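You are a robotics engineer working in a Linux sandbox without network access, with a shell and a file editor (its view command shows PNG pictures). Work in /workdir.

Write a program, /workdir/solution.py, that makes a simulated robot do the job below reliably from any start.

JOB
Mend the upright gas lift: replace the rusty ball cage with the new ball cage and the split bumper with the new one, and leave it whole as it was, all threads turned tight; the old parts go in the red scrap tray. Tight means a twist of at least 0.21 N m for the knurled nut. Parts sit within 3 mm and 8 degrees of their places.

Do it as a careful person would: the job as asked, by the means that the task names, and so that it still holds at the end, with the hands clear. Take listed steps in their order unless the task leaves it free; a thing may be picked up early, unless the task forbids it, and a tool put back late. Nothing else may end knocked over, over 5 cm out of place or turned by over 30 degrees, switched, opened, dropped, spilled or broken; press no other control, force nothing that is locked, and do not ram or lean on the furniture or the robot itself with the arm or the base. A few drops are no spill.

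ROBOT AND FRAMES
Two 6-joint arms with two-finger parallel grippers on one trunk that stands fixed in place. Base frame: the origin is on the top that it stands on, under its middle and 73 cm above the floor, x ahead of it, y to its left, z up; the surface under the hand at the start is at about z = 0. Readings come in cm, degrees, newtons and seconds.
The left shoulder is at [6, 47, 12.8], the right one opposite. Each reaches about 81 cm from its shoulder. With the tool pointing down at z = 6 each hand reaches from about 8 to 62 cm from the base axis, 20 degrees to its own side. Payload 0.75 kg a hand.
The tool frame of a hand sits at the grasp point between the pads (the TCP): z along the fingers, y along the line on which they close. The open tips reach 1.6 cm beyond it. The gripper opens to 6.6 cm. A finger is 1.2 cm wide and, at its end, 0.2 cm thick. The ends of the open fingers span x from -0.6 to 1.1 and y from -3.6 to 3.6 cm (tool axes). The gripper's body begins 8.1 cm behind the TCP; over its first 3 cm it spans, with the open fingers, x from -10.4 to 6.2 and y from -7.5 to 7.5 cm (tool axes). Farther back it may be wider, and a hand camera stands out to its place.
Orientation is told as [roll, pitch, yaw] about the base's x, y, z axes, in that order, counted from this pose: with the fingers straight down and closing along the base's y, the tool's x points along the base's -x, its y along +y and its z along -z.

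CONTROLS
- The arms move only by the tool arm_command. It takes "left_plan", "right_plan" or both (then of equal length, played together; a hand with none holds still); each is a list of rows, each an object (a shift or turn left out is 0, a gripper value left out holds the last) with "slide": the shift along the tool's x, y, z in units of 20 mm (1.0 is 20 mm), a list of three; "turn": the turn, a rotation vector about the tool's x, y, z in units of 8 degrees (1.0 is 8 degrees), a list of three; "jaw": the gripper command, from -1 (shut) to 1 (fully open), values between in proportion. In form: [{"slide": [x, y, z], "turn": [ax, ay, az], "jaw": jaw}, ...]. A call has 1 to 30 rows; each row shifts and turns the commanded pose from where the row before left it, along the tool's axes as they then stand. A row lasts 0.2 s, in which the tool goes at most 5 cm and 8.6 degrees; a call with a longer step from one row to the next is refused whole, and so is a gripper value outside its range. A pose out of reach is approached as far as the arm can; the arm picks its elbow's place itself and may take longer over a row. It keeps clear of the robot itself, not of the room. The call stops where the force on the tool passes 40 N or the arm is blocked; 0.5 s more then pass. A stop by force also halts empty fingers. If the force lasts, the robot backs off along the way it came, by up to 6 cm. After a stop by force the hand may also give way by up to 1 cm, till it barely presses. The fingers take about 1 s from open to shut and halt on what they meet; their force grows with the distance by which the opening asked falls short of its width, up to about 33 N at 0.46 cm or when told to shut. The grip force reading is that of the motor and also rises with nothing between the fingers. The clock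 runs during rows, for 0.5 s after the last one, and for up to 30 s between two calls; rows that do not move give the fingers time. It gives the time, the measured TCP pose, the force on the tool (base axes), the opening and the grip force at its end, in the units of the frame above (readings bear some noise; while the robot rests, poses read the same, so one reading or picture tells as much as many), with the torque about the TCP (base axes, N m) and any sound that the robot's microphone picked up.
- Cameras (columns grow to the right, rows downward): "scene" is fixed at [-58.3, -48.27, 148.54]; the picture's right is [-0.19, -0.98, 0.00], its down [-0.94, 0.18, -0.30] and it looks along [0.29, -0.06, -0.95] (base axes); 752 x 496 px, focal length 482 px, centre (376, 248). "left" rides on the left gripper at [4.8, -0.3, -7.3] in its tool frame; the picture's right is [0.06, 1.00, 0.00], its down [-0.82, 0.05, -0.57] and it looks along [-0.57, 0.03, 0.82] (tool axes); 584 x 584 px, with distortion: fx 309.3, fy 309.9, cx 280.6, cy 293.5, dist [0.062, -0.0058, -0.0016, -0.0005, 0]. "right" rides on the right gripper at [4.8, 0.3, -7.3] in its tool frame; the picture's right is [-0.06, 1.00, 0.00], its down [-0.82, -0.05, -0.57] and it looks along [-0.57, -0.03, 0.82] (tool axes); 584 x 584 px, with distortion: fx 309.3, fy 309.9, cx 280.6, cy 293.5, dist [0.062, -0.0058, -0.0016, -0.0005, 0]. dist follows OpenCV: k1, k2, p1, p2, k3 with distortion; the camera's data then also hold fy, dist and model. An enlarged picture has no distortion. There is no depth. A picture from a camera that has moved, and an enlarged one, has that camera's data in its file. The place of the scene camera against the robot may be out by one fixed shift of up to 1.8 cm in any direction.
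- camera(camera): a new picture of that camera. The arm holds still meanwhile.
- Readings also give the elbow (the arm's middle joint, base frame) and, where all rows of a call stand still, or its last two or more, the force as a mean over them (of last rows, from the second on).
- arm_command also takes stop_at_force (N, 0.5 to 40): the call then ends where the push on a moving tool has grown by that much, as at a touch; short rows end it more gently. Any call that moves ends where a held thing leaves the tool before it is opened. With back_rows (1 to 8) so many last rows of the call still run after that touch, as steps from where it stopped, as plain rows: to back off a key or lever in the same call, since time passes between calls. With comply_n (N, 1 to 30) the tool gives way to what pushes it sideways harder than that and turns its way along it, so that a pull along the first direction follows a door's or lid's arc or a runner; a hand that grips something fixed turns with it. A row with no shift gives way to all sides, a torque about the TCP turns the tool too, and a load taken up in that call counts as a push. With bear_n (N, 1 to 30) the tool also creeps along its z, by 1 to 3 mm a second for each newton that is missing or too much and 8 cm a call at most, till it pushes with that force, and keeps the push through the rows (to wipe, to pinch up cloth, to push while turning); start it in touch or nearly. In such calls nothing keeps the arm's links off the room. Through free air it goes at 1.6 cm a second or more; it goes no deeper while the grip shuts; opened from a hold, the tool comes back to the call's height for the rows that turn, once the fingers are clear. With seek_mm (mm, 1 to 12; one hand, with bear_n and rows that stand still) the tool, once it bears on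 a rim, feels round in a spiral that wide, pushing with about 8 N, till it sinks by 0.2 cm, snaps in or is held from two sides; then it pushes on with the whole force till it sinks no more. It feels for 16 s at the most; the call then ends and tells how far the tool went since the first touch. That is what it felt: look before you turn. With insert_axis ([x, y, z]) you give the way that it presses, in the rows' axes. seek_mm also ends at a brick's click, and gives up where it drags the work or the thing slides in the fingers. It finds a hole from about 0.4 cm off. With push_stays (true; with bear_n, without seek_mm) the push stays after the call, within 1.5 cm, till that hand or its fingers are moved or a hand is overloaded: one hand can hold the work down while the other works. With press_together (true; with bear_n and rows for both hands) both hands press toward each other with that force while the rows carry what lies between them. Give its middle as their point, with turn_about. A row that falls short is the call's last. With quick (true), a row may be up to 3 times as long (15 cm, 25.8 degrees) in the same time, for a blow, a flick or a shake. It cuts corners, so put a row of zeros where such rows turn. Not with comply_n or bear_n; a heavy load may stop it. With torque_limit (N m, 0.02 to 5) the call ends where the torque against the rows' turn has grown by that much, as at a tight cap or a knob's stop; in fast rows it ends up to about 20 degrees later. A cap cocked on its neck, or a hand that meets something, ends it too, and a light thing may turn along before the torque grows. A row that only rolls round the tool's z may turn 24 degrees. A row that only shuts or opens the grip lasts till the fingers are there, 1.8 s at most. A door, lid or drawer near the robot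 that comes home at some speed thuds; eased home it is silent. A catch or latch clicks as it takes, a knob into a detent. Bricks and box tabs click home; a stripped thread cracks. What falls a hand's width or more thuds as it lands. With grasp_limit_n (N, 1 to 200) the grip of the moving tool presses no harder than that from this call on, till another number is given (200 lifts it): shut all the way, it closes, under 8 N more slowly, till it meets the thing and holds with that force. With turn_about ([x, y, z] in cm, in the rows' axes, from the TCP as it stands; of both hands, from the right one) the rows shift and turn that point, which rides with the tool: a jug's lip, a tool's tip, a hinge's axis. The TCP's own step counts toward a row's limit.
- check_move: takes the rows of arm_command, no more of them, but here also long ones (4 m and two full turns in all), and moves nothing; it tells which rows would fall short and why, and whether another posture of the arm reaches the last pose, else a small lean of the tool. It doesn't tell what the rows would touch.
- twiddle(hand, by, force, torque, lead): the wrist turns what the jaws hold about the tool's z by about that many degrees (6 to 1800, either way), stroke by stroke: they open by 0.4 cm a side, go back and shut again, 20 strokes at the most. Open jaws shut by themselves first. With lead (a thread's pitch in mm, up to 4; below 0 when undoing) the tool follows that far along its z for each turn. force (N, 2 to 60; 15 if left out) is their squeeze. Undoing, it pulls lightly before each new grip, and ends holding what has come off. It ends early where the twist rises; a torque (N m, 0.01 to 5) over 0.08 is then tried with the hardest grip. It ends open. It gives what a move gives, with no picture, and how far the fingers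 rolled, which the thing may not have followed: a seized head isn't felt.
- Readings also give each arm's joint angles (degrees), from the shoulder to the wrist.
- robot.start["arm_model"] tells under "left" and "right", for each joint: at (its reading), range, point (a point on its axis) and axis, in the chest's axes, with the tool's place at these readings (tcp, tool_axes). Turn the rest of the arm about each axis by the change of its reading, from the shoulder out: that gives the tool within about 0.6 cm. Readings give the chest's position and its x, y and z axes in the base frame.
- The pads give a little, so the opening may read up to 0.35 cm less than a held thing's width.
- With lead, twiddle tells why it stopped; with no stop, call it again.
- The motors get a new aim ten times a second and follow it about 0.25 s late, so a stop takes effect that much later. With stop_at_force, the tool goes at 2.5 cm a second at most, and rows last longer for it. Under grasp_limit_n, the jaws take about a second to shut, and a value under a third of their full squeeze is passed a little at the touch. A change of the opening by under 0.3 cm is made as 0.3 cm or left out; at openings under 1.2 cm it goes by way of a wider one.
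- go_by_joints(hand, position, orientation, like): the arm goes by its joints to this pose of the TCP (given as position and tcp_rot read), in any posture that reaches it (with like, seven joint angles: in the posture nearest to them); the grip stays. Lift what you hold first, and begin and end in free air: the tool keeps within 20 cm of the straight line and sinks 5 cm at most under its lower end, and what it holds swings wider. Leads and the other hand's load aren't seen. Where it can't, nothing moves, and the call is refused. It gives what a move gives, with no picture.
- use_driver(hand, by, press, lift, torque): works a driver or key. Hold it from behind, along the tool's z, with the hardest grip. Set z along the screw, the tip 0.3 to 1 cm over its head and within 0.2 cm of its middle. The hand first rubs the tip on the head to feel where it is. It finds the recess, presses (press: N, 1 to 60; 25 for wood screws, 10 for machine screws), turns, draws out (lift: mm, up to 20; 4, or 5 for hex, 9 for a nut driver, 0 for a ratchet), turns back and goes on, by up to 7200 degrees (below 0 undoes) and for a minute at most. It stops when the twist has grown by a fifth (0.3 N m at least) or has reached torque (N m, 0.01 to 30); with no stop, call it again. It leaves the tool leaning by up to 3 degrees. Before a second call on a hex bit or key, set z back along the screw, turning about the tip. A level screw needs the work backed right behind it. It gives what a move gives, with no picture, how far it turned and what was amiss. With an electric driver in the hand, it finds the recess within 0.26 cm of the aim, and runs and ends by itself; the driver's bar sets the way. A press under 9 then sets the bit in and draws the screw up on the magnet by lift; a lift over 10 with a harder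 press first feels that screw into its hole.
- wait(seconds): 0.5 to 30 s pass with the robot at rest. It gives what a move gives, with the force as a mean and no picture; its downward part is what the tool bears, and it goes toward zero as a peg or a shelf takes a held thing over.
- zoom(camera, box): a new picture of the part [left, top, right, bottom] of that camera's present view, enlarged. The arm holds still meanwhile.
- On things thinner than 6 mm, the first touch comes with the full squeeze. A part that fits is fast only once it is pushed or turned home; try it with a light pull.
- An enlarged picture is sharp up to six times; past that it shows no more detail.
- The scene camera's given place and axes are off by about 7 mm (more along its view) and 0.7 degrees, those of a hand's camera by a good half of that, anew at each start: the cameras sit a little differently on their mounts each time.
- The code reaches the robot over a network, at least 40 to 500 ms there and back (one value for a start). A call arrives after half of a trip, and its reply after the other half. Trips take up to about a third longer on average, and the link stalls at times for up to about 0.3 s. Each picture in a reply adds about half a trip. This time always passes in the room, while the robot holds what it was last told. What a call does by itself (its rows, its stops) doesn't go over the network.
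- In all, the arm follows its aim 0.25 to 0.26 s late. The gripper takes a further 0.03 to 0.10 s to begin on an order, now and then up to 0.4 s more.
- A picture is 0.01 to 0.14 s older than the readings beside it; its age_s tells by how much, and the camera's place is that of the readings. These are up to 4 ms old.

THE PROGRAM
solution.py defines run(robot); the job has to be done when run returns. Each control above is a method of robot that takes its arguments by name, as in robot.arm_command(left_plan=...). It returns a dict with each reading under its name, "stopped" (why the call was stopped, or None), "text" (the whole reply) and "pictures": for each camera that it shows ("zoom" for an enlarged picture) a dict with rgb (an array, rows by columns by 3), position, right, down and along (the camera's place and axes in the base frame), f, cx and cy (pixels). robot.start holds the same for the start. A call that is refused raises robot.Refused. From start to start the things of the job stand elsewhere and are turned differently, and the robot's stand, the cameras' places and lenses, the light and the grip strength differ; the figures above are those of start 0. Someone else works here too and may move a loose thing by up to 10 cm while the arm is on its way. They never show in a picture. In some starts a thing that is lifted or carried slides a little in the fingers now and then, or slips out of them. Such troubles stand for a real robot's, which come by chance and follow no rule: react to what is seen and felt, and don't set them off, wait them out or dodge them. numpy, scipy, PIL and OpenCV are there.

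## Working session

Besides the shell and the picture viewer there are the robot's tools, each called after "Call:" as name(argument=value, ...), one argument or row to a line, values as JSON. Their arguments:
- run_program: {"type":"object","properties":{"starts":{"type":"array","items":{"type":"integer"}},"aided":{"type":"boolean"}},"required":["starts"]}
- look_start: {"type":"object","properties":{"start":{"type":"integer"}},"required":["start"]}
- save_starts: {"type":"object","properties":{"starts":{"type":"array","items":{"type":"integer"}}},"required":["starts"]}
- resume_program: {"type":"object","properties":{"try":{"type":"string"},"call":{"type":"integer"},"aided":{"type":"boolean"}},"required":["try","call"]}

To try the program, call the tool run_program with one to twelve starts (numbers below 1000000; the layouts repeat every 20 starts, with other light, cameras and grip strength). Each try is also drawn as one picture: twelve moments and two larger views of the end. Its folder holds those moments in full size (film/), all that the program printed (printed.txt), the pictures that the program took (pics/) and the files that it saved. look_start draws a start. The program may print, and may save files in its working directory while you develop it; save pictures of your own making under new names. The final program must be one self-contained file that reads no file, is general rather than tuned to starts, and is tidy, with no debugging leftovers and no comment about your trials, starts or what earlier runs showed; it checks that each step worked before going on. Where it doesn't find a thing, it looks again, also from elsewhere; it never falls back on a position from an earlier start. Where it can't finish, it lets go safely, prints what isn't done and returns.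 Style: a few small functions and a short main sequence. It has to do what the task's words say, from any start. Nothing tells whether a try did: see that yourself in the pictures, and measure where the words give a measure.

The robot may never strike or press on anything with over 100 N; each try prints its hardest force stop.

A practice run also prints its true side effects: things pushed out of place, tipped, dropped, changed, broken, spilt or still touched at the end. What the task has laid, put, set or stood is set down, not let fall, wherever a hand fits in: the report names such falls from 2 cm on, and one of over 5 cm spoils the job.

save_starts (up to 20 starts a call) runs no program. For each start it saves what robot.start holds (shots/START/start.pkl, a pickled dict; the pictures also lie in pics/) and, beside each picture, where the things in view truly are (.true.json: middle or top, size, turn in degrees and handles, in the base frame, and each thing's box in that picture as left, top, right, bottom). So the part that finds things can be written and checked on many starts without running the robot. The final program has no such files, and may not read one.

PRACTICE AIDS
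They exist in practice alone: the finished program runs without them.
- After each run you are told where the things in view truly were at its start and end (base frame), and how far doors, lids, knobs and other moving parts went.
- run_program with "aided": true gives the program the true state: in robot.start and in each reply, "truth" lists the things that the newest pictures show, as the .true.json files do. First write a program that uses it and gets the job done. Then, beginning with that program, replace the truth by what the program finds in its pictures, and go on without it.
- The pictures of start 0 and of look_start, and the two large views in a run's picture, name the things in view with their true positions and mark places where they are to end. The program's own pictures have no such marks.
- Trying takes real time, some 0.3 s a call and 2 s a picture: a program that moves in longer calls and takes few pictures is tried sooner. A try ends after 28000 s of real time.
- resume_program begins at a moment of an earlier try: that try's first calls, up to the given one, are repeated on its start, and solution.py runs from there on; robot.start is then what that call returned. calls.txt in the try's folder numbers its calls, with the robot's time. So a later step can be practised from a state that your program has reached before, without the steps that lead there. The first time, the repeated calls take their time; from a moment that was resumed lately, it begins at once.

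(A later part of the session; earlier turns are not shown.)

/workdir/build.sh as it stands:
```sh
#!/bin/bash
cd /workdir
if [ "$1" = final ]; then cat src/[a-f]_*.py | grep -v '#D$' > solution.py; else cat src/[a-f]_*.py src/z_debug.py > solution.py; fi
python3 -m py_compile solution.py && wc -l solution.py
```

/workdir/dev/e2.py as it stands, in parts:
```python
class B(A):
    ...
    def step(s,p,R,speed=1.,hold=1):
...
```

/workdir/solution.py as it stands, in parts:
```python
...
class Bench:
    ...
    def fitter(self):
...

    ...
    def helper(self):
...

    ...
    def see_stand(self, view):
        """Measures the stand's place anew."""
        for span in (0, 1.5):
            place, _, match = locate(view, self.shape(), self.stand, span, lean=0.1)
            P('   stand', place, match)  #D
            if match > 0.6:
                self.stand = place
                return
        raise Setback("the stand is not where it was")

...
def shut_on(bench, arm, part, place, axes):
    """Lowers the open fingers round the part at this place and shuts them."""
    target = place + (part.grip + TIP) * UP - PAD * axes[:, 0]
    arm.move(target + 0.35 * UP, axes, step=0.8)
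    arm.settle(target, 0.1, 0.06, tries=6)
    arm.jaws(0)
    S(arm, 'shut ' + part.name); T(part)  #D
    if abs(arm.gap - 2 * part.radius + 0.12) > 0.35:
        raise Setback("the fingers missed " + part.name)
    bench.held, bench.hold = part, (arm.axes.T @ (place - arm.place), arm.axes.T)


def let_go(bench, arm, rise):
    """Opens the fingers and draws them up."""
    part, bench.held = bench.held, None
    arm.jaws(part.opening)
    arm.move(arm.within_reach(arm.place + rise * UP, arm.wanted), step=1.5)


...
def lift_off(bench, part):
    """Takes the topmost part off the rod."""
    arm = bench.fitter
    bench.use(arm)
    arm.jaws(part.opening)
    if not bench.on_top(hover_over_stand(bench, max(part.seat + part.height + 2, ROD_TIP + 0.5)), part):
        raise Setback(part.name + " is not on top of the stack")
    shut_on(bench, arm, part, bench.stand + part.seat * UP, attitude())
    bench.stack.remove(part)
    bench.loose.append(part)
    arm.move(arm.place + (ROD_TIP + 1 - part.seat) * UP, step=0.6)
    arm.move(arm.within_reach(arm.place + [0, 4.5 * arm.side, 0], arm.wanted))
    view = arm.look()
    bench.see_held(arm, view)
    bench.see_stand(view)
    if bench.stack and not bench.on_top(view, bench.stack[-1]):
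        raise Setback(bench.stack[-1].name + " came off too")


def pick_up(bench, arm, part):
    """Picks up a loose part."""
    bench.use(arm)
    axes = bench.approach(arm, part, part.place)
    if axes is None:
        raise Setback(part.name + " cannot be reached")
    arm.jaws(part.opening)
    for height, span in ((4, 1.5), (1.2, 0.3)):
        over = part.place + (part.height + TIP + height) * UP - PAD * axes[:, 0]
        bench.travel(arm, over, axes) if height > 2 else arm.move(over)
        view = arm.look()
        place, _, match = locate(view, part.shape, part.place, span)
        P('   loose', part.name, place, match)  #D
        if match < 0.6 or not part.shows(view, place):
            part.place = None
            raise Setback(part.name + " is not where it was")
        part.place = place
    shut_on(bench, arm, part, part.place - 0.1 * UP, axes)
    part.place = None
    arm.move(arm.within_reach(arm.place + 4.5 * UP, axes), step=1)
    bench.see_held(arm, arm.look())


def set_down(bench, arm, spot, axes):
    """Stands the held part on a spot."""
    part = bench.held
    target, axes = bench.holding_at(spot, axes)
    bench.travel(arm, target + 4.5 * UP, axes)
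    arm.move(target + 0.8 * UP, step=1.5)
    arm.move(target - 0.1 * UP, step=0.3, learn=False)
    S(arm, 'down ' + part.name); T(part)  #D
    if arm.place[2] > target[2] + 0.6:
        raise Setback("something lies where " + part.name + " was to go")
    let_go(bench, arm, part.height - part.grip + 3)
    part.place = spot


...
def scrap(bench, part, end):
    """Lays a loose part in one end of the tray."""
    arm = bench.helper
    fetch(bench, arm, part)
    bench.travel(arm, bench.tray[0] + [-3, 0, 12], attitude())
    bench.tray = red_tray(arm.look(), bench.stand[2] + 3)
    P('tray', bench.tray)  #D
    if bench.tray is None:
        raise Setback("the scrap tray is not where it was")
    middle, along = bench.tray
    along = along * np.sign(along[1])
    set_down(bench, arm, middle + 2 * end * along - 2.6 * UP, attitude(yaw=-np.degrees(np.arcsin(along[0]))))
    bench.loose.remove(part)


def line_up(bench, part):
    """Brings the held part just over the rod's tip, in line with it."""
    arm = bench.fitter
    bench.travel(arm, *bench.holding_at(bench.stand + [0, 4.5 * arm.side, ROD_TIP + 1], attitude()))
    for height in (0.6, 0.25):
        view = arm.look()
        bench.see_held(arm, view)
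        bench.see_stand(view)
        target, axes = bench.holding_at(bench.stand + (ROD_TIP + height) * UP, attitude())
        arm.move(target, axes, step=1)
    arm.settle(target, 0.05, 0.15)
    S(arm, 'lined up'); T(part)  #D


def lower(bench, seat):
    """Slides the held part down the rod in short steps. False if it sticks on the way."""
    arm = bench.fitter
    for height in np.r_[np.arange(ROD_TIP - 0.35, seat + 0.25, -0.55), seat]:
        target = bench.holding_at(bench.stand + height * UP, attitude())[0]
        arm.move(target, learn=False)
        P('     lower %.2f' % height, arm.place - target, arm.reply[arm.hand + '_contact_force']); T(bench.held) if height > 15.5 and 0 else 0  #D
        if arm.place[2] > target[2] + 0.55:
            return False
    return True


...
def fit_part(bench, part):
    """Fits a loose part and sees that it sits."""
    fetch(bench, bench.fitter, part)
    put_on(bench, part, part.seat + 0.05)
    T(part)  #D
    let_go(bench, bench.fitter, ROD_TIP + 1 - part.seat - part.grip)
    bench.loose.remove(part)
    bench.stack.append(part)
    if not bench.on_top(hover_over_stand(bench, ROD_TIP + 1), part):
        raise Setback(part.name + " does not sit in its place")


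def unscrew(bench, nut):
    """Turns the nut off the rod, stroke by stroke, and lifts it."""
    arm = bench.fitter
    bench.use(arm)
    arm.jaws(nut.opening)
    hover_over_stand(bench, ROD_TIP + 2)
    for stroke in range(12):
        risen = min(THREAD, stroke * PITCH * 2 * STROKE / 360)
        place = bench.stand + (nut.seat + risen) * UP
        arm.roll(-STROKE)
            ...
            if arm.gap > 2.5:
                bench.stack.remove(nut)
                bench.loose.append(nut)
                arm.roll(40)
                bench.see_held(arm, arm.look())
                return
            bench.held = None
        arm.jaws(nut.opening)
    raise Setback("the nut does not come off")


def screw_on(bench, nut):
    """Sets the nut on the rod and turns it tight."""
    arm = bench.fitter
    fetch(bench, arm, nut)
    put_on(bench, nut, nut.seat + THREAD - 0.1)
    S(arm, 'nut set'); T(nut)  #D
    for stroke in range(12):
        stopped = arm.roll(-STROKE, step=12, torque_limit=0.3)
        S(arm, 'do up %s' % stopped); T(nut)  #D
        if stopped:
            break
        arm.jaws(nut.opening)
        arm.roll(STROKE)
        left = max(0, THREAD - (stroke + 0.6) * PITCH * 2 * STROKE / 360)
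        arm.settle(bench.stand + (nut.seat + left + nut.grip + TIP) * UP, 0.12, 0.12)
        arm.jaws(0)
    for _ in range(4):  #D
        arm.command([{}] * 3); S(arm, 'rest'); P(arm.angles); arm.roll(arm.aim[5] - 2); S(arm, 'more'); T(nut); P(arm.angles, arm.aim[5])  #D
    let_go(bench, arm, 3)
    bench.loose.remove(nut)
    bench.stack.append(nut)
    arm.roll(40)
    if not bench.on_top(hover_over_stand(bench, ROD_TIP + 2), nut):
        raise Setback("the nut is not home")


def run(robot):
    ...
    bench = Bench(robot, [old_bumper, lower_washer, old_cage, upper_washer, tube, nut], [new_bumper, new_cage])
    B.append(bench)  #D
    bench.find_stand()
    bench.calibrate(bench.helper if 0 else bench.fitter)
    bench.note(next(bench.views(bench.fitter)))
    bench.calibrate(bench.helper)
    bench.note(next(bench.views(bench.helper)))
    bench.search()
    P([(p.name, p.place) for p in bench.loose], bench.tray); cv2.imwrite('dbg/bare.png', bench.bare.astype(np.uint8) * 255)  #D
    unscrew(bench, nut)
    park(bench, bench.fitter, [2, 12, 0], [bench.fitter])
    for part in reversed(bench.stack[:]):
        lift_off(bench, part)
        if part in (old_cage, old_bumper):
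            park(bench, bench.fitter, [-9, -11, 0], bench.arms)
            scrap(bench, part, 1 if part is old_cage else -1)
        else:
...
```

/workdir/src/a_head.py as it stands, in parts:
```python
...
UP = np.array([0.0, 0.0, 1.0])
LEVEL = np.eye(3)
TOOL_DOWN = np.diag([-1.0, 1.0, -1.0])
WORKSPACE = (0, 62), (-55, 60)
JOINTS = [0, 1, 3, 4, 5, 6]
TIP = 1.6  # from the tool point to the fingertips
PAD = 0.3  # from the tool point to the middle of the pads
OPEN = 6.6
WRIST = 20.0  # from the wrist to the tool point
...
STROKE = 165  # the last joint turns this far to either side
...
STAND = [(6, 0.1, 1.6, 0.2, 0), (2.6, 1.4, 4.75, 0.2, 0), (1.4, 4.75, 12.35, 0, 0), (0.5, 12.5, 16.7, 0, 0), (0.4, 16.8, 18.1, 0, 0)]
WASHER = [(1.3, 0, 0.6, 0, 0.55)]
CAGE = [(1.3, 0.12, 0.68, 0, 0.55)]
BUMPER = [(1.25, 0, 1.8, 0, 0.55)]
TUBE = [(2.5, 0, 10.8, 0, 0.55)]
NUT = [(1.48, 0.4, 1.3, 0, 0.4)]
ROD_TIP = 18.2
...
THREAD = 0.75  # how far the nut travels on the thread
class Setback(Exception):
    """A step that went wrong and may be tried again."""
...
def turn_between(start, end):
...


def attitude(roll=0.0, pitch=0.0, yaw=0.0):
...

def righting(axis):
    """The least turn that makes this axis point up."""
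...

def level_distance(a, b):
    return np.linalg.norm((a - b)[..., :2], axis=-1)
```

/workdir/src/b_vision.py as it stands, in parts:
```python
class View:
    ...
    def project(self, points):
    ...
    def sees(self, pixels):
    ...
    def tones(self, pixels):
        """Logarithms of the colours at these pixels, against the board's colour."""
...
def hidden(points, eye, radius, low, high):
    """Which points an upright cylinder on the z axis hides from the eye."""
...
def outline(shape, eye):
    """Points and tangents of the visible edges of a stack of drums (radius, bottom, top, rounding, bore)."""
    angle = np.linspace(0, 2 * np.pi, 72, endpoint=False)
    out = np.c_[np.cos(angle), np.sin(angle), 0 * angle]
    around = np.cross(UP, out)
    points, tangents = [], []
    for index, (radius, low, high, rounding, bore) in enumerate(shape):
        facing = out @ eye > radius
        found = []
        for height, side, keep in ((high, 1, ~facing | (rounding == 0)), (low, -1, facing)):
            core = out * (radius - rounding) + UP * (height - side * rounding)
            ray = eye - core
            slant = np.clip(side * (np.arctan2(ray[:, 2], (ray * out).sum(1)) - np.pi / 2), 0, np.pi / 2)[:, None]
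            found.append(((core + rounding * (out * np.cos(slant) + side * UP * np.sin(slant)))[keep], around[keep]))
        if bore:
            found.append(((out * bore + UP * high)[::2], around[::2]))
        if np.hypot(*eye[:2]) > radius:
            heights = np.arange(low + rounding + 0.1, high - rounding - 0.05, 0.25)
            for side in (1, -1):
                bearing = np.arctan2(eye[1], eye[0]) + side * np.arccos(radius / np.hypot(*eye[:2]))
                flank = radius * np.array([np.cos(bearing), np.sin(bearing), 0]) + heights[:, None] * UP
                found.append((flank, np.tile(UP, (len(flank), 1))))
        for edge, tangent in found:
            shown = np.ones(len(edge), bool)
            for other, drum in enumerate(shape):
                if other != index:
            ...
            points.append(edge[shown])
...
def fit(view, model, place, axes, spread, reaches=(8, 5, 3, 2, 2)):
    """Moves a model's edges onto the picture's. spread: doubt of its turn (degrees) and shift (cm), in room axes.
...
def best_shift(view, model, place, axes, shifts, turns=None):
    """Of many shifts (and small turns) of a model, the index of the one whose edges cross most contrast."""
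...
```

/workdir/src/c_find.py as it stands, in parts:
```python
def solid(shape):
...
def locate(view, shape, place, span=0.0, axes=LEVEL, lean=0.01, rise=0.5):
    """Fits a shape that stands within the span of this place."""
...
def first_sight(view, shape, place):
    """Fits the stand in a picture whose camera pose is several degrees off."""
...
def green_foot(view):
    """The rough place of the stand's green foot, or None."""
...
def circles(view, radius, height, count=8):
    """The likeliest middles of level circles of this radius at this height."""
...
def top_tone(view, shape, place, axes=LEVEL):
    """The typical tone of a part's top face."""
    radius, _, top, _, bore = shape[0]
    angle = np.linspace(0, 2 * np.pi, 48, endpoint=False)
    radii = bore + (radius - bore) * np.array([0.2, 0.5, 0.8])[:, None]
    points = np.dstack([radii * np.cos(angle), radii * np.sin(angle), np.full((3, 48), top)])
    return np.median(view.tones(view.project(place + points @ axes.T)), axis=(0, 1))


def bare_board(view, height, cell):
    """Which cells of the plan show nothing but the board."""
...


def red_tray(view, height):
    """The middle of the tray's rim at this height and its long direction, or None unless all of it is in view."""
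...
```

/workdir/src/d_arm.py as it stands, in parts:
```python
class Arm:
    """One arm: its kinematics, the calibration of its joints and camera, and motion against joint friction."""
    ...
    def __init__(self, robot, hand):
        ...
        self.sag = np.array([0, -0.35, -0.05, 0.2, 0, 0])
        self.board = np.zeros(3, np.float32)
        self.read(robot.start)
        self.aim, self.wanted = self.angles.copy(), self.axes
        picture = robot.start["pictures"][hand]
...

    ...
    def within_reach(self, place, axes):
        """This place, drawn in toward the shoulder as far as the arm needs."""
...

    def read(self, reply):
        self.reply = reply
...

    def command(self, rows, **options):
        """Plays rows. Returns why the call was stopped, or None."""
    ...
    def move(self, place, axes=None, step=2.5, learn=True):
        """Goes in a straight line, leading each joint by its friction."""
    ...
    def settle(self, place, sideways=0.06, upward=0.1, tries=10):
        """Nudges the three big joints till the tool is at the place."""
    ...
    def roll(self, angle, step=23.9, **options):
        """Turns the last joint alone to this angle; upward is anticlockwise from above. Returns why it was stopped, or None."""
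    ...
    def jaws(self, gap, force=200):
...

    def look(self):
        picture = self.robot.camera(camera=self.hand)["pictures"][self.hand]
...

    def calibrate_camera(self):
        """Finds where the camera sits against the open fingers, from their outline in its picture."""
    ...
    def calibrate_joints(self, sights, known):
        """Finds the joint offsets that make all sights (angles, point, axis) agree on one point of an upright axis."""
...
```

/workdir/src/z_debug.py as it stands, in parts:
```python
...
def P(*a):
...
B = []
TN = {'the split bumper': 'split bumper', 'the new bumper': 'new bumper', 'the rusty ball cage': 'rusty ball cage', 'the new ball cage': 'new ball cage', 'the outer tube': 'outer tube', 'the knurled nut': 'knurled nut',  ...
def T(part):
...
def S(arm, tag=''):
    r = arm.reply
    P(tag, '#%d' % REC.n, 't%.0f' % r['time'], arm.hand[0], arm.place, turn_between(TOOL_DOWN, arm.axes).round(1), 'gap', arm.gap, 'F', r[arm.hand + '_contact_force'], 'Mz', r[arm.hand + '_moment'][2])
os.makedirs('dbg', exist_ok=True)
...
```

View /workdir/m.png

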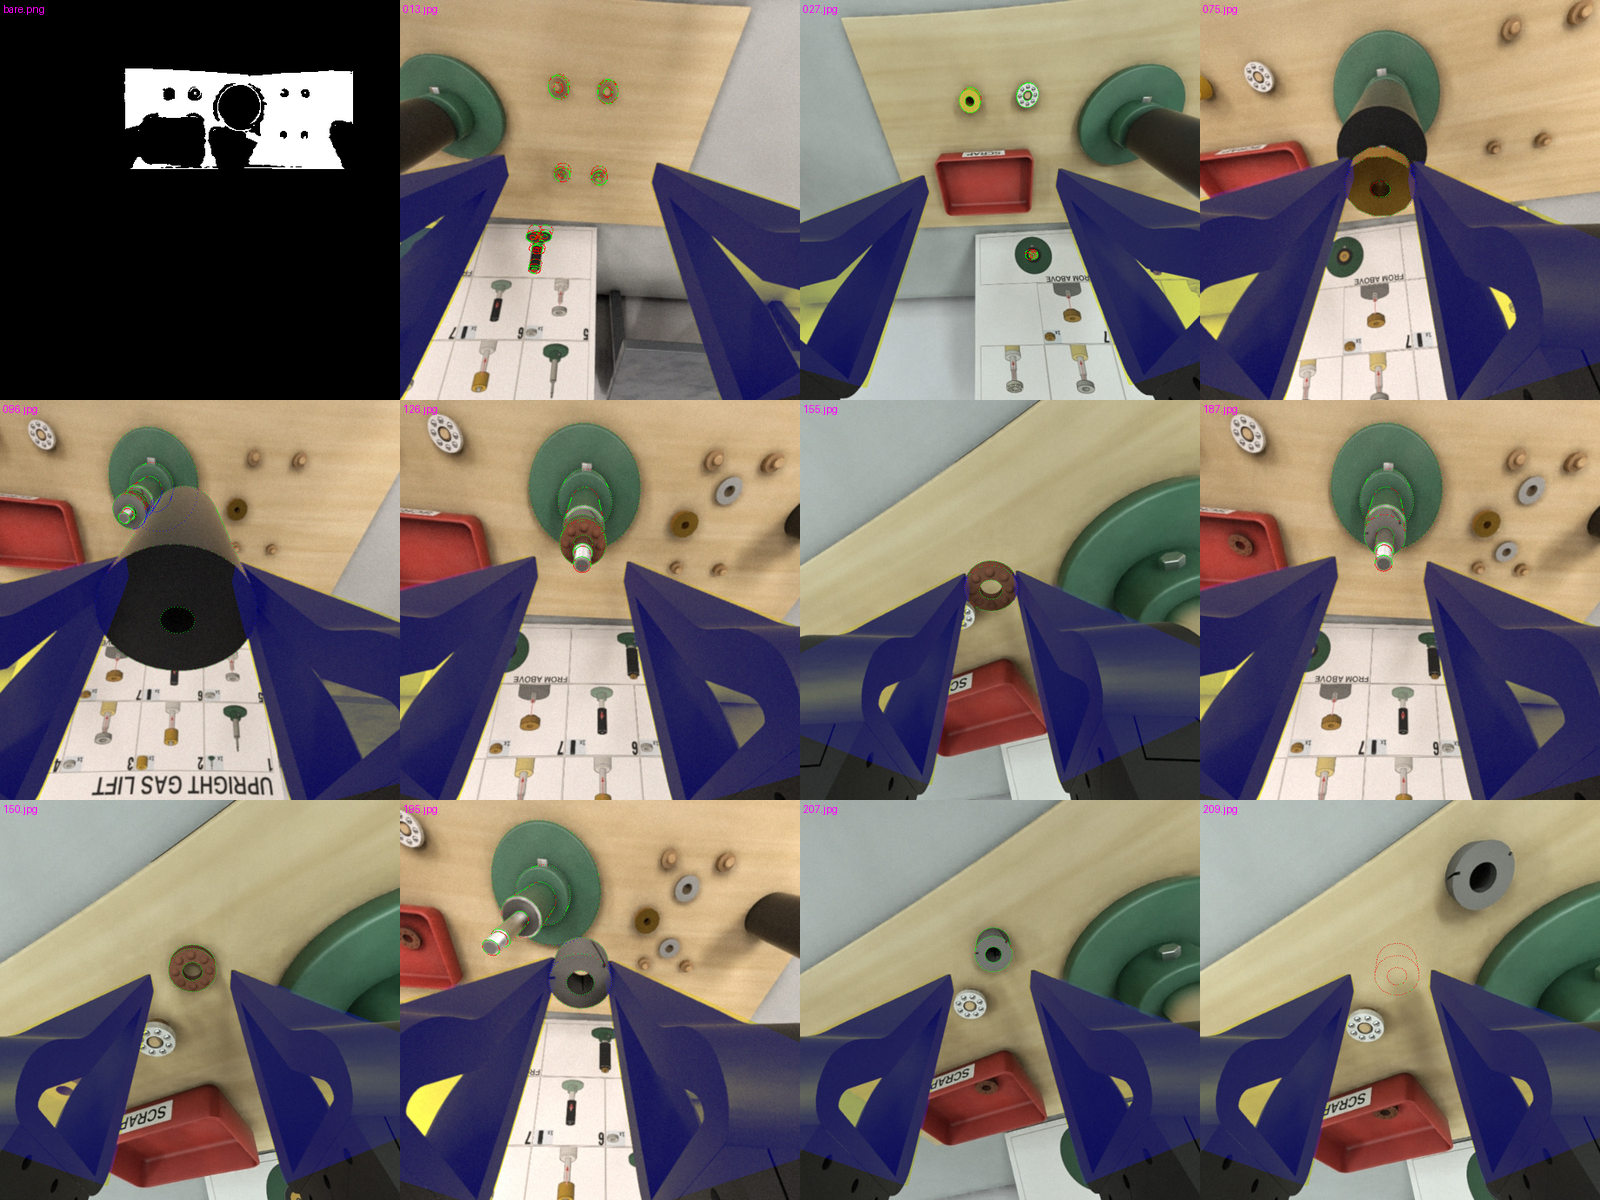

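```bash
cd /workdir && python3 - <<'E'
s=open('src/d_arm.py').read()
s=s.replace("        self.board = np.zeros(3, np.float32)\n","        self.board = np.zeros(3, np.float32)\n        self.part = self.hold = None\n")
s=s.replace('''    def read(self, reply):''','''    def last_joint(self, place, axes):
        """About the angle that the last joint has in this pose."""
        toward = place - WRIST * axes[:, 2] - self.shoulder
        return (bearing(np.cross(axes[:, 1], UP)) - bearing(toward) + 180) % 360 - 180

    def reaches(self, place, axes):
        return np.allclose(self.within_reach(place, axes), place) and abs(self.last_joint(place, axes)) < STROKE - 10

    def read(self, reply):''')
s=s.replace('''    def look(self):''','''    def grips(self, part):
        return abs(self.gap + 0.12 - 2 * part.radius) < 0.35

    def take(self, part, place):
        """Notes that the fingers hold this part, which stands upright at this place."""
        self.part, self.hold = part, (self.axes.T @ (place - self.place), self.axes.T)

    def holding_at(self, place, axes):
        """The tool pose, near this attitude, that puts the held part upright at this place."""
        axes = righting(axes @ self.hold[1][:, 2]) @ axes
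        return place - axes @ self.hold[0], axes

    def see_held(self, view):
        """Measures how the part lies in the fingers, and masks it in the picture."""
        part = self.part
        if not self.grips(part):
            raise Setback(part.name + " has left the fingers")
        place, axes, match = locate(view, part.shape, self.place + self.axes @ self.hold[0], 0.45, self.axes @ self.hold[1], lean=3)
        P('   held', part.name, self.axes.T @ (place - self.place), 'lean', (self.axes.T @ axes)[:2, 2] * 57.3, match)  #D
        if match < 0.5:
            raise Setback(part.name + " lies askew in the fingers")
        self.hold = self.axes.T @ (place - self.place), self.axes.T @ axes
        rim = RIM * (part.radius + 0.1)
        corners = view.project(place + np.vstack([rim, rim + part.height * UP]) @ axes.T)
        cv2.fillConvexPoly(view.masked, cv2.convexHull(corners.round().astype(np.int32)), 255)

    def look(self):''')
open('src/d_arm.py','w').write(s)
s=open('src/a_head.py').read()
s=s.replace("WORKSPACE =","RIM = np.array([[np.cos(angle), np.sin(angle), 0] for angle in np.radians(np.arange(0, 360, 5))])\nWORKSPACE =")
s=s.replace("def level_distance","def bearing(vector):\n    return np.degrees(np.arctan2(vector[1], vector[0]))\n\n\ndef level_distance")
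open('src/a_head.py','w').write(s)
s=open('src/b_vision.py').read()
s=s.replace('''    angle = np.linspace(0, 2 * np.pi, 72, endpoint=False)
    out = np.c_[np.cos(angle), np.sin(angle), 0 * angle]
    around = np.cross(UP, out)
''','''    out, around = RIM, np.cross(UP, RIM)
''').replace("bearing = np.arctan2","angle = np.arctan2").replace("np.cos(bearing), np.sin(bearing)","np.cos(angle), np.sin(angle)")
open('src/b_vision.py','w').write(s)
s=open('src/c_find.py').read()
a=s.index("    angle = np.linspace(0, 2 * np.pi, 48");b=s.index("    return np.median(view.tones(view.project(place + points")
s=s[:a]+"    points = RIM * (bore + (radius - bore) * np.array([0.2, 0.5, 0.8]))[:, None, None] + top * UP\n"+s[b:]
s=s.replace('''def bare_board''','''def rim_shows(view, radius, height, stand):
    """The share of a circle round the stand's rod that shows as an edge."""
    def circle(eye):
        points = RIM * radius + height * UP
        shown = ~hidden(points, eye, 0.56, 0, ROD_TIP)
        return points[shown], np.cross(UP, RIM)[shown]

    return fit(view, circle, stand, LEVEL, [0.01, 0.01, 0.01, 0.02, 0.02, 0.01], (2, 2))[2]


def bare_board''')
open('src/c_find.py','w').write(s)
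E
cat > src/e_bench.py <<'E'
class Part:
    """A ring-shaped part: its shape, how high the fingertips take it, its height on the stand, and its top's tone."""

    def __init__(self, name, shape, grip, seat, tone):
        self.name, self.shape, self.grip, self.seat, self.tone = name, shape, grip, seat, np.array(tone)
        self.radius, self.height = shape[0][0], shape[0][2]
        self.opening = min(OPEN, 2 * self.radius + 1.4)
        self.place = None

    def seated(self):
        return [(radius, low + self.seat, high + self.seat, *rest) for radius, low, high, *rest in self.shape]

    def grasp(self, place, axes):
        """The tool pose in which the fingers take the part at this place."""
        return place + (self.grip + 0.45 * abs(axes[2, 0])) * UP - axes @ [PAD, 0, TIP], axes

    def spotted(self, view, place, span, rise=0.5):
        """The part's place, if the picture shows it within the span of this one; else None."""
        place, _, match = locate(view, self.shape, place, span, rise=rise)
        off = top_tone(view, self.shape, place) - self.tone
        P('   spotted?', self.name, place, match, 'tone', off + self.tone, 'dist %.0f' % np.linalg.norm(place - view.eye)) if match > .7 or span != .4 else 0  #D
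        return place if match > 0.7 and np.linalg.norm(np.diff(off)) < 0.45 and abs(off.mean()) < 0.7 else None


def clearance(place, axes, gap, discs):
    """The room between the hand in this pose and these discs (x, y, z, radius)."""
    x, y, z = ((discs[:, :3] - place) @ axes).T
    rise = TIP + 0.8 - z
    fingers = [0.13 + 0.39 * rise, 0.82 + 0.19 * rise, gap / 2 + 0.38 + 0.476 * rise]
    back, front, side = np.where(rise > 9.7, [[10.4], [6.2], [7.5]], fingers)
    room = np.hypot(np.maximum(0, np.maximum(-back - x, x - front)), np.maximum(0, abs(y) - side)) - discs[:, 3]
    return room[rise > 0].min(initial=9)


class Bench:
    """What is known of the work place: where the stand, the tray, the loose parts and the bare board are."""

    CELL = 0.25

    def __init__(self, robot, stack, loose):
        self.fitter, self.helper = Arm(robot, "left"), Arm(robot, "right")
        self.stack, self.loose = list(stack), list(loose)
        self.stand = self.tray = self.busy = None
        self.bare = False

    def other(self, arm):
        return self.helper if arm is self.fitter else self.fitter

    def shape(self):
        return STAND + [drum for part in self.stack for drum in part.seated()]

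    def lying(self, but=None):
        return [part for part in self.loose if part.place is not None and part is not but]

    def obstacles(self, but=None):
        """Discs (x, y, z, radius) that fill the stand and the loose parts."""
        things = [(part.place, part.shape) for part in self.lying(but)] + [(self.stand, self.shape())]
        return np.array([[*(place + z * UP), radius] for place, shape in things for radius, low, high, *_ in shape
                         for z in np.arange(high, low, -1.0)])

    def approach(self, arm, part, place, tilts=(0,), pose=None):
        """A tool pose, clear of everything else, in which the arm can hold the part at this place; or None."""
        discs = self.obstacles(but=part)
        discs = discs[(discs[:, 2] > place[2] + 0.3) | (level_distance(discs, place) > discs[:, 3])]
        for tilt in tilts:
            for yaw in sorted(range(-170, 190, 10), key=abs):
                at, axes = (pose or part.grasp)(place, attitude(0, tilt, yaw))
                if arm.reaches(at + 4 * UP, axes) and clearance(at, axes, part.opening, discs) > 1 - abs(tilt) / 60:
                    return at, axes
        return None

    def use(self, arm):
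        """Gives this arm the room: the other one goes aside."""
        if arm is not self.busy:
            self.rest(self.other(arm))
            self.busy = arm

    def rest(self, arm):
        self.travel(arm, np.array([arm.shoulder[0] + 16, arm.shoulder[1] * 0.72, 27]), attitude())

    def travel(self, arm, place, axes):
        """Goes up, across and down; over the stand's height unless the low way is clear."""
        hang = (arm.part.grip if arm.part else 0) * UP
        height, turn = max(arm.place[2], place[2]), np.linalg.norm(turn_between(arm.axes, axes))
        way, discs = np.linspace([*arm.place[:2], height], [*place[:2], height], 25), self.obstacles()
        if turn > 35 or any(clearance(at - hang, turned, OPEN, discs) < 2 for at in way for turned in (arm.axes, axes)):
            height = max(height, self.stand[2] + ROD_TIP + TIP + hang[2] + 1.3)
        if height > arm.place[2] + 0.5:
            arm.move(arm.within_reach(np.r_[arm.place[:2], height], arm.wanted))
        if abs(arm.last_joint(place, axes) - arm.angles[5]) > 80:
            arm.roll(arm.last_joint(place, axes))
        if height > place[2] + 0.5:
            arm.move(arm.within_reach(np.r_[place[:2], height], axes), axes)
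        arm.move(arm.within_reach(place, axes), axes)

    def find_stand(self):
        """Finds the stand roughly, and gives its work to the nearer arm."""
        for yaw in (None, 60, -60):
            for arm in (self.fitter, self.helper):
                if yaw:
                    arm.move(np.array([22, arm.side * 20, 29]), attitude(yaw=yaw))
                view = arm.look()
                foot = green_foot(view)
                if foot is not None:
                    stand, _, match = first_sight(view, self.shape(), foot)
                    if match > 0.5:
                        self.stand = stand
                        self.fitter, self.helper = sorted((arm, self.other(arm)), key=lambda arm: level_distance(arm.shoulder, stand))
                        return
        raise Setback("the stand is nowhere to be seen")

    def calibrate(self, arm):
        """Calibrates the camera on the fingers, then the joints on the upright stand."""
        self.use(arm)
        axes = attitude(yaw=0 if arm is self.fitter else bearing(self.stand - arm.shoulder))
        known = None if arm is self.fitter else self.stand + 12 * UP
        stand, sights, mounted = self.stand, [], False
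        for back, aside, height in ((2, 0, 28), (4, 6, 24), (4, -5, 24), (1, 0, 23.5), (3, 3, 27), (0, -3, 26), (6, 0, 25)):
            arm.move(arm.within_reach(stand + axes @ [back, aside, -height], axes), axes)
            mounted = mounted or arm.calibrate_camera()
            view = arm.look()
            place, frame, match = fit(view, solid(self.shape()), stand, LEVEL, [1, 1, 0.01, 1, 1, 1], (14, 8, 5, 3, 2, 2))
            if not sights or match < 0.7:
                place, frame, match = first_sight(view, self.shape(), stand)
            P(arm.hand, 'sight', place, turn_between(LEVEL, frame), match)  #D
            if mounted and match > 0.65:
                sights.append((arm.angles, arm.axes.T @ (place + 12 * frame[:, 2] - arm.place), arm.axes.T @ frame[:, 2]))
                stand = arm.calibrate_joints(sights, known) - 12 * UP
                around = view.project(place + 7.5 * RIM)[None]
                arm.board = np.median((view.tones(around) + view.board)[view.sees(around)], axis=0)
            if len(sights) == 4:
                self.stand = stand if known is None else self.stand
                return
        raise Setback(f"the {arm.hand} camera doesn't show the stand and the fingers well enough")

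    def views(self, arm):
        """Pictures of this arm's side of the bench, from one place after another."""
        self.use(arm)
        for ahead, aside, yaw in ((-6, 17, 0), (8, 15, 0), (-15, 5, 0), (-3, 17, 80), (-3, 17, -80), (-15, 28, 0), (8, 32, 0)):
            self.travel(arm, self.stand + [ahead, arm.side * aside, 23], attitude(yaw=yaw))
            yield arm.look()

    def lost(self):
        return [part for part in self.loose if part.place is None and part not in (self.fitter.part, self.helper.part)]

    def missing(self):
        return [part.name for part in self.lost()] + ["the scrap tray"] * (self.tray is None)

    def note(self, view):
        """Notes the bare board, and whatever is missing and shows in this picture."""
        self.bare = self.bare | bare_board(view, self.stand[2], self.CELL)
        self.tray = self.tray or red_tray(view, self.stand[2] + 3)
        for part in self.lost():
            for middle in circles(view, part.radius, self.stand[2] + part.height):
                if part.place is None and all(level_distance(middle, other.place) > 1.8 for other in self.lying()):
                    place = part.spotted(view, middle - part.height * UP, span=0.4, rise=1.5)
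                    if place is not None and abs(place[2] - self.stand[2]) < 2.5:
                        part.place = place

    def search(self):
        """Looks round till nothing is missing."""
        for arm in (self.busy, self.other(self.busy)):
            views = self.views(arm)
            while self.missing() and (view := next(views, None)):
                self.note(view)
        if self.missing():
            raise Setback(" and ".join(self.missing()) + " cannot be found")

    def free_spot(self, arm, wish, takers):
        """The spot of bare board nearest the wish where the arm can put its part and the takers can get it."""
        part, room = arm.part, cv2.distanceTransform(self.bare.astype(np.uint8), cv2.DIST_L2, 3) * self.CELL
        cells = np.argwhere(room[::2, ::2] > part.radius + 0.8) * 2 * self.CELL + [span[0] for span in WORKSPACE]
        spots = np.c_[cells, np.full(len(cells), self.stand[2])]
        spots = spots[level_distance(spots, self.stand) > 11.5]
        for other in self.lying():
            spots = spots[level_distance(spots, other.place) > part.radius + other.radius + 2.5]
        for spot in spots[np.argsort(level_distance(spots, wish))]:
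            pose = self.approach(arm, part, spot, pose=arm.holding_at)
            if pose and all(self.approach(taker, part, spot) for taker in takers):
                return spot, pose[1]
        raise Setback("there is no free spot for " + part.name)

    def in_tray(self, place):
        middle, along = self.tray
        return abs((place - middle) @ along) < 6.5 and abs((place - middle) @ np.cross(UP, along)) < 4.5

    def see_stand(self, view):
        """Measures the stand's place anew."""
        for span in (0, 1.5):
            place, _, match = locate(view, self.shape(), self.stand, span, lean=0.1)
            P('   stand', place, match)  #D
            if match > 0.6:
                self.stand = place
                return
        raise Setback("the stand is not where it was")

    def on_top(self, view, part):
        """Whether this part's top shows at its place on the stand."""
        match = rim_shows(view, part.radius, part.seat + part.height, self.stand)
        P('   on top', part.name, match, np.array([rim_shows(view, r, h, self.stand) for r, h in ((1.25, 14.3), (1.3, 14.9), (1.3, 15.58), (1.3, 16.3))]))  #D
        return match > 0.65


E
cat > src/f_job.py <<'E'
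def shut_on(arm, part, place, axes):
    """Lowers the open fingers round the part at this place and shuts them."""
    target = part.grasp(place, axes)[0]
    arm.move(target + 0.35 * UP, axes, step=0.8)
    arm.settle(target, 0.1, 0.06, tries=6)
    arm.jaws(0)
    S(arm, 'shut ' + part.name); T(part)  #D
    if not arm.grips(part):
        raise Setback("the fingers missed " + part.name)
    arm.take(part, place)


def let_go(arm, rise):
    """Opens the fingers and draws them up."""
    part, arm.part = arm.part, None
    arm.jaws(part.opening)
    arm.move(arm.within_reach(arm.place + rise * UP, arm.wanted), step=1.5)


def view_stand(bench):
    """Brings the fingers over the rod, measures the stand, and returns the picture."""
    arm = bench.fitter
    bench.use(arm)
    over = bench.stand + [PAD, 0, ROD_TIP + TIP + 1.5]
    arm.move(over, attitude()) if level_distance(arm.place, over) < 1 else bench.travel(arm, over, attitude())
    view = arm.look()
    bench.see_stand(view)
    return view


def lift_off(bench, part):
    """Takes the topmost part off the rod."""
    arm = bench.fitter
    arm.jaws(part.opening)
    if not bench.on_top(view_stand(bench), part):
        raise Setback(part.name + " is not on top of the stack")
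    shut_on(arm, part, bench.stand + part.seat * UP, attitude())
    bench.loose.append(bench.stack.pop())
    arm.move(arm.place + (ROD_TIP + 1.2 - part.seat) * UP, step=0.6)
    arm.move(arm.within_reach(arm.place + [0, 4.5 * arm.side, 0], arm.wanted))
    view = arm.look()
    arm.see_held(view)
    bench.see_stand(view)
    if bench.stack and not bench.on_top(view, bench.stack[-1]):
        raise Setback(bench.stack[-1].name + " came off too")


def pick_up(bench, arm, part, axes):
    """Picks up a loose part, looking at it twice on the way down."""
    bench.use(arm)
    arm.jaws(part.opening)
    for height, span in ((4, 1.5), (1.2, 0.3)):
        over = arm.within_reach(part.grasp(part.place, axes)[0] + (part.height - part.grip + height) * UP, axes)
        bench.travel(arm, over, axes) if height > 2 else arm.move(over)
        view = arm.look()
        part.place = part.spotted(view, part.place, span)
        if part.place is None:
            bench.note(view)
            raise Setback(part.name + " is not where it was")
    place, part.place = part.place, None
    shut_on(arm, part, place - 0.1 * UP, axes)
    arm.move(arm.within_reach(arm.place + 4.5 * UP, axes), step=1)
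    arm.see_held(arm.look())


def set_down(bench, arm, spot, axes):
    """Stands the held part on a spot."""
    part = arm.part
    bench.travel(arm, *arm.holding_at(spot + 4.5 * UP, axes))
    arm.see_held(arm.look())
    target, axes = arm.holding_at(spot, axes)
    arm.move(target + 0.8 * UP, axes, step=1.5)
    arm.move(target, step=0.3, learn=False)
    S(arm, 'down ' + part.name); T(part)  #D
    if arm.place[2] > target[2] + 0.6:
        raise Setback("something lies where " + part.name + " was to go")
    part.place = spot
    let_go(arm, part.height - part.grip + 3)


def park(bench, arm, wish, takers):
    """Sets the held part down on the bare board, near a wished place (ahead of the stand, toward the fitting arm)."""
    set_down(bench, arm, *bench.free_spot(arm, bench.stand + [wish[0], wish[1] * bench.fitter.side, 0], takers))


def fetch(bench, arm, part):
    """Gets a loose part upright into this arm's fingers; from an awkward place it is first brought to a better one."""
    other = bench.other(arm)
    for _ in range(4):
        bench.search()
        if arm.part is part:
            return
        if other.part is part:
            park(bench, other, HANDOVER, [arm])
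        pose = bench.approach(arm, part, part.place)
        if pose:
            pick_up(bench, arm, part, pose[1])
            return
        ways = [(who, pose) for tilt in (0, -12, 12, -24, 24, -36, 36, -48, 48) for who in (arm, other)
                if (pose := bench.approach(who, part, part.place, [tilt]))]
        if ways:
            pick_up(bench, ways[0][0], part, ways[0][1][1])
            park(bench, ways[0][0], HANDOVER, [arm])
    raise Setback(part.name + " cannot be reached")


def take_off(bench, part, wish, taker):
    """Takes a part off the stand and parks it."""
    if part in bench.stack:
        (unscrew if part.shape is NUT else lift_off)(bench, part)
    if bench.fitter.part:
        park(bench, bench.fitter, wish, [taker])
    bench.search()


def scrap(bench, part, end):
    """Lays a loose part in one end of the tray."""
    arm = bench.helper
    bench.search()
    if part.place is not None and bench.in_tray(part.place):
        return
    fetch(bench, arm, part)
    bench.travel(arm, bench.tray[0] + [-3, 0, 12], attitude())
    bench.tray = red_tray(arm.look(), bench.stand[2] + 3)
    P('tray', bench.tray)  #D
    if bench.tray is None:
        raise Setback("the scrap tray is not where it was")
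    middle, along = bench.tray
    along = along * np.sign(along[1])
    set_down(bench, arm, middle + 2 * end * along - 2.2 * UP, attitude(yaw=bearing(along) - 90))
    part.place = part.spotted(arm.look(), part.place - 0.4 * UP, 0.8)
    if part.place is None:
        raise Setback(part.name + " is not in the scrap tray")


def line_up(bench):
    """Brings the held part just over the rod's tip, in line with it."""
    arm = bench.fitter
    bench.travel(arm, *arm.holding_at(bench.stand + [0, 4.5 * arm.side, ROD_TIP + 1.2], attitude()))
    for height in (0.7, 0.25):
        view = arm.look()
        arm.see_held(view)
        bench.see_stand(view)
        target, axes = arm.holding_at(bench.stand + (ROD_TIP + height) * UP, attitude())
        arm.move(target, axes, step=1)
    arm.settle(target, 0.05, 0.15)
    S(arm, 'lined up'); T(arm.part)  #D


def slide_down(bench, seat):
    """Slides the held part down the rod in short steps. False if it sticks on the way."""
    arm = bench.fitter
    for height in np.r_[np.arange(ROD_TIP - 0.35, seat + 0.25, -0.55), seat]:
        target = arm.holding_at(bench.stand + height * UP, attitude())[0]
        arm.move(target, learn=False)
        P('     lower %.2f' % height, arm.place - target, arm.reply[arm.hand + '_contact_force'])  #D
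        if arm.place[2] > target[2] + 0.55:
            return False
    return True


def put_on(bench, part, seat):
    """Gets a loose part and slides it onto the rod, down to this height."""
    fetch(bench, bench.fitter, part)
    line_up(bench)
    if not slide_down(bench, seat):
        T(part)  #D
        raise Setback(part.name + " sticks on the rod")
    T(part)  #D
    bench.loose.remove(part)
    bench.stack.append(part)


def fit_part(bench, part):
    """Fits a loose part and sees that it sits."""
    if part not in bench.stack:
        put_on(bench, part, part.seat + 0.05)
        let_go(bench.fitter, ROD_TIP + 1.5 - part.seat - part.grip)
    if not bench.on_top(view_stand(bench), part):
        raise Setback(part.name + " does not sit in its place")


def nut_rise(bench, nut):
    """How far the nut stands over its seat."""
    view = bench.fitter.look()
    seat = locate(view, bench.shape()[:-1], bench.stand, lean=0.1)[0] + nut.seat * UP
    rises = np.arange(-0.2, 1.5, 0.02)
    return rises[best_shift(view, solid(nut.shape), seat, LEVEL, rises[:, None] * UP)]


def grip_nut(bench, nut, angle):
    """Takes the nut afresh with the last joint at this angle. Returns how far it stands over its seat."""
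    arm = bench.fitter
    arm.jaws(nut.opening)
    rise = nut_rise(bench, nut)
    arm.roll(angle)
    target = bench.stand + (nut.seat + rise + nut.grip + TIP) * UP
    if arm.place[2] > target[2] + 0.6:
        arm.move(target + 0.3 * UP, step=0.8)
    arm.settle(target, 0.12, 0.12)
    arm.jaws(0)
    S(arm, 'grip nut, rise %.2f' % rise); T(nut)  #D
    if not arm.grips(nut):
        raise Setback("the fingers missed " + nut.name)
    return rise


def unscrew(bench, nut):
    """Turns the nut off the rod, stroke by stroke, and lifts it."""
    arm = bench.fitter
    view_stand(bench)
    for _ in range(14):
        rise = grip_nut(bench, nut, -STROKE)
        arm.roll(STROKE)
        if rise > THREAD - 0.13:
            arm.take(nut, bench.stand + (nut.seat + THREAD) * UP)
            arm.jaws(0, force=6)
            arm.move(arm.place + 1.6 * UP, step=0.4, learn=False)
            arm.jaws(0)
            if arm.grips(nut):
                bench.loose.append(bench.stack.pop())
                arm.roll(arm.last_joint(arm.place, attitude()))
                arm.see_held(arm.look())
                return
            arm.part = None
    raise Setback("the nut does not come off")


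def screw_on(bench, nut):
    """Sets the nut on the rod and turns it tight."""
    arm = bench.fitter
    if nut not in bench.stack:
        put_on(bench, nut, nut.seat + THREAD - 0.1)
        arm.part = None
        S(arm, 'nut set'); T(nut)  #D
        arm.roll(-STROKE, step=12, torque_limit=0.3)
    for _ in range(12):
        grip_nut(bench, nut, STROKE)
        stopped = arm.roll(-STROKE, step=12, torque_limit=0.3)
        S(arm, 'do up %s' % stopped); T(nut)  #D
        if stopped:
            break
    for _ in range(4):  #D
        arm.command([{}] * 3); S(arm, 'rest'); P(arm.angles); arm.roll(arm.aim[5] - 2); S(arm, 'more'); T(nut); P(arm.angles, arm.aim[5])  #D
    arm.jaws(nut.opening)
    if nut_rise(bench, nut) > 0.15:
        raise Setback("the nut is not home")


def recover(bench):
    """After a setback: draws the busy hand up, and looks whether a part that it lost has slid down the rod."""
    arm = bench.busy
    part = arm.part
    if not (part and arm.grips(part)):
        arm.part = None
        arm.jaws(min(OPEN, max(4, arm.gap + 1.4)))
    on_rod = level_distance(arm.place, bench.stand) < 2
    height = bench.stand[2] + ROD_TIP + TIP + 1.3 + (part.grip if arm.part else 0) if on_rod else arm.place[2] + 2
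    arm.move(arm.within_reach(np.r_[arm.place[:2], height], arm.wanted), step=0.8)
    if part in bench.lost() and arm is bench.fitter and bench.on_top(view_stand(bench), part):
        bench.loose.remove(part)
        bench.stack.append(part)


def persist(step, bench, *details):
    """Does a step, and tries it again after a setback."""
    for left in range(5, -1, -1):
        try:
            P('STEP', step.__name__, details[0].name if hasattr(details[0], 'name') else '')  #D
            return step(bench, *details)
        except Setback as why:
            P('SETBACK #%d' % REC.n, why)  #D
            if not left:
                raise
            recover(bench)


def get_ready(bench):
    """Finds the stand, calibrates both arms on it, and takes stock of the bench."""
    bench.find_stand()
    for arm in (bench.fitter, bench.helper):
        bench.calibrate(arm)
        bench.note(next(bench.views(arm)))
    bench.search()
    P([(p.name, p.place) for p in bench.loose], bench.tray); cv2.imwrite('dbg/bare.png', bench.bare.astype(np.uint8) * 255)  #D


def run(robot):
    old_bumper = Part("the split bumper", BUMPER, 0.7, 12.5, [-0.5, -0.4, -0.15])
    new_bumper = Part("the new bumper", BUMPER, 0.7, 12.5, [0.1, 0.08, -0.7])
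    lower_washer = Part("the lower washer", WASHER, 0.24, 14.3, [-0.3, -0.2, 0.1])
    old_cage = Part("the rusty ball cage", CAGE, 0.24, 14.9, [-0.35, -0.75, -0.75])
    new_cage = Part("the new ball cage", CAGE, 0.2, 14.9, [0, 0.15, 0.45])
    upper_washer = Part("the upper washer", WASHER, 0.18, 15.7, [-0.3, -0.2, 0.1])
    tube = Part("the outer tube", TUBE, 7.4, 6.0, [-1.5, -1.3, -0.9])
    nut = Part("the knurled nut", NUT, 0.28, 16.8, [-0.5, -0.7, -1.4])
    bench = Bench(robot, [old_bumper, lower_washer, old_cage, upper_washer, tube, nut], [new_bumper, new_cage])
    get_ready(bench)
    for part in reversed(bench.stack[:]):
        if part in (old_cage, old_bumper):
            persist(take_off, bench, part, HANDOVER, bench.helper)
            persist(scrap, bench, part, 1 if part is old_cage else -1)
        else:
            persist(take_off, bench, part, (2, 27 if part is tube else 14), bench.fitter)
    for part in (new_bumper, lower_washer, new_cage, upper_washer, tube):
        persist(fit_part, bench, part)
    persist(screw_on, bench, nut)
    bench.rest(bench.fitter)
E
sed -i 's/^PITCH = .*/HANDOVER = -9, -14  # where the arms pass parts to each other: ahead of the stand, and toward the fitting arm/' src/a_head.py
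./build.sh
```

```text
1073 solution.py
```

Call:
run_program(
  starts=[8],
  aided=true,
)

```text
start 8: the program crashed; ended at 3 s after 3 calls; force stops 0; side effects: none; picture: runs/012_start8/film.png
truly, at the start (base frame, cm): new bumper middle [26.5, -6.0, 2.9], turned -90.0 degrees; new ball cage middle [26.5, 1.0, 2.4], turned -90.0 degrees; outer tube middle [30.5, 14.0, 12.6], turned -90.0 degrees; knurled nut middle [30.5, 14.0, 18.6], turned -90.0 degrees; red scrap tray top [38.5, -5.0, 1.6], turned -90.0 degrees; piston stand middle [30.5, 14.0, 10.3], turned -90.0 degrees; red scrap tray middle [38.5, -5.0, 2.7], turned -90.0 degrees; repair kit board middle [33.5, 14.0, 1.4], turned -90.0 degrees; gas lift leaflet middle [60.4, 13.0, 13.3], turned -88.0 degrees
truly, at the end (base frame, cm): new bumper middle [26.5, -6.0, 2.9], turned -90.0 degrees; new ball cage middle [26.5, 1.0, 2.4], turned -90.0 degrees; outer tube middle [30.5, 14.0, 12.6], turned -90.0 degrees; knurled nut middle [30.5, 14.0, 18.6], turned -90.0 degrees; red scrap tray top [38.5, -5.0, 1.6], turned -90.0 degrees; piston stand middle [30.5, 14.0, 10.3], turned -90.0 degrees; red scrap tray middle [38.5, -5.0, 2.7], turned -90.0 degrees; repair kit board middle [33.5, 14.0, 1.4], turned -90.0 degrees; gas lift leaflet middle [60.4, 13.0, 13.3], turned -88.0 degrees
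Traceback (most recent call last):
  File "solution.py", line 1071, in run
    try: _run(REC)
         ~~~~^^^^^
  File "solution.py", line 1009, in run
    get_ready(bench)
    ~~~~~~~~~^^^^^^^
  File "solution.py", line 993, in get_ready
    bench.calibrate(arm)
    ~~~~~~~~~~~~~~~^^^^^
  File "solution.py", line 622, in calibrate
    self.use(arm)
    ~~~~~~~~^^^^^
  File "solution.py", line 583, in use
    self.rest(self.other(arm))
    ~~~~~~~~~^^^^^^^^^^^^^^^^^
  File "solution.py", line 587, in rest
    self.travel(arm, np.array([arm.shoulder[0] + 16, arm.shoulder[1] * 0.72, 27]), attitude())
    ~~~~~~~~~~~^^^^^^^^^^^^^^^^^^^^^^^^^^^^^^^^^^^^^^^^^^^^^^^^^^^^^^^^^^^^^^^^^^^^^^^^^^^^^^^
  File "solution.py", line 602, in travel
    arm.move(arm.within_reach(place, axes), axes)
    ~~~~~~~~^^^^^^^^^^^^^^^^^^^^^^^^^^^^^^^^^^^^^
  File "solution.py", line 411, in move
    self.send(aims + aims[-1:])
    ~~~~~~~~~^^^^^^^^^^^^^^^^^^
  File "solution.py", line 391, in send
    if self.command(rows):
       ~~~~~~~~~~~~^^^^^^
  File "solution.py", line 378, in command
    self.read(self.robot.arm_command(**{self.hand + "_plan": rows}, **options))
              ~~~~~~~~~~~~~~~~~~~~~~^^^^^^^^^^^^^^^^^^^^^^^^^^^^^^^^^^^^^^^^^^
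  File "solution.py", line 1039, in f
    o = getattr(s.r, n)(**k); s.n += 1; s.note(o)
Refused: row 1 steps farther than a row can; nothing moved
```

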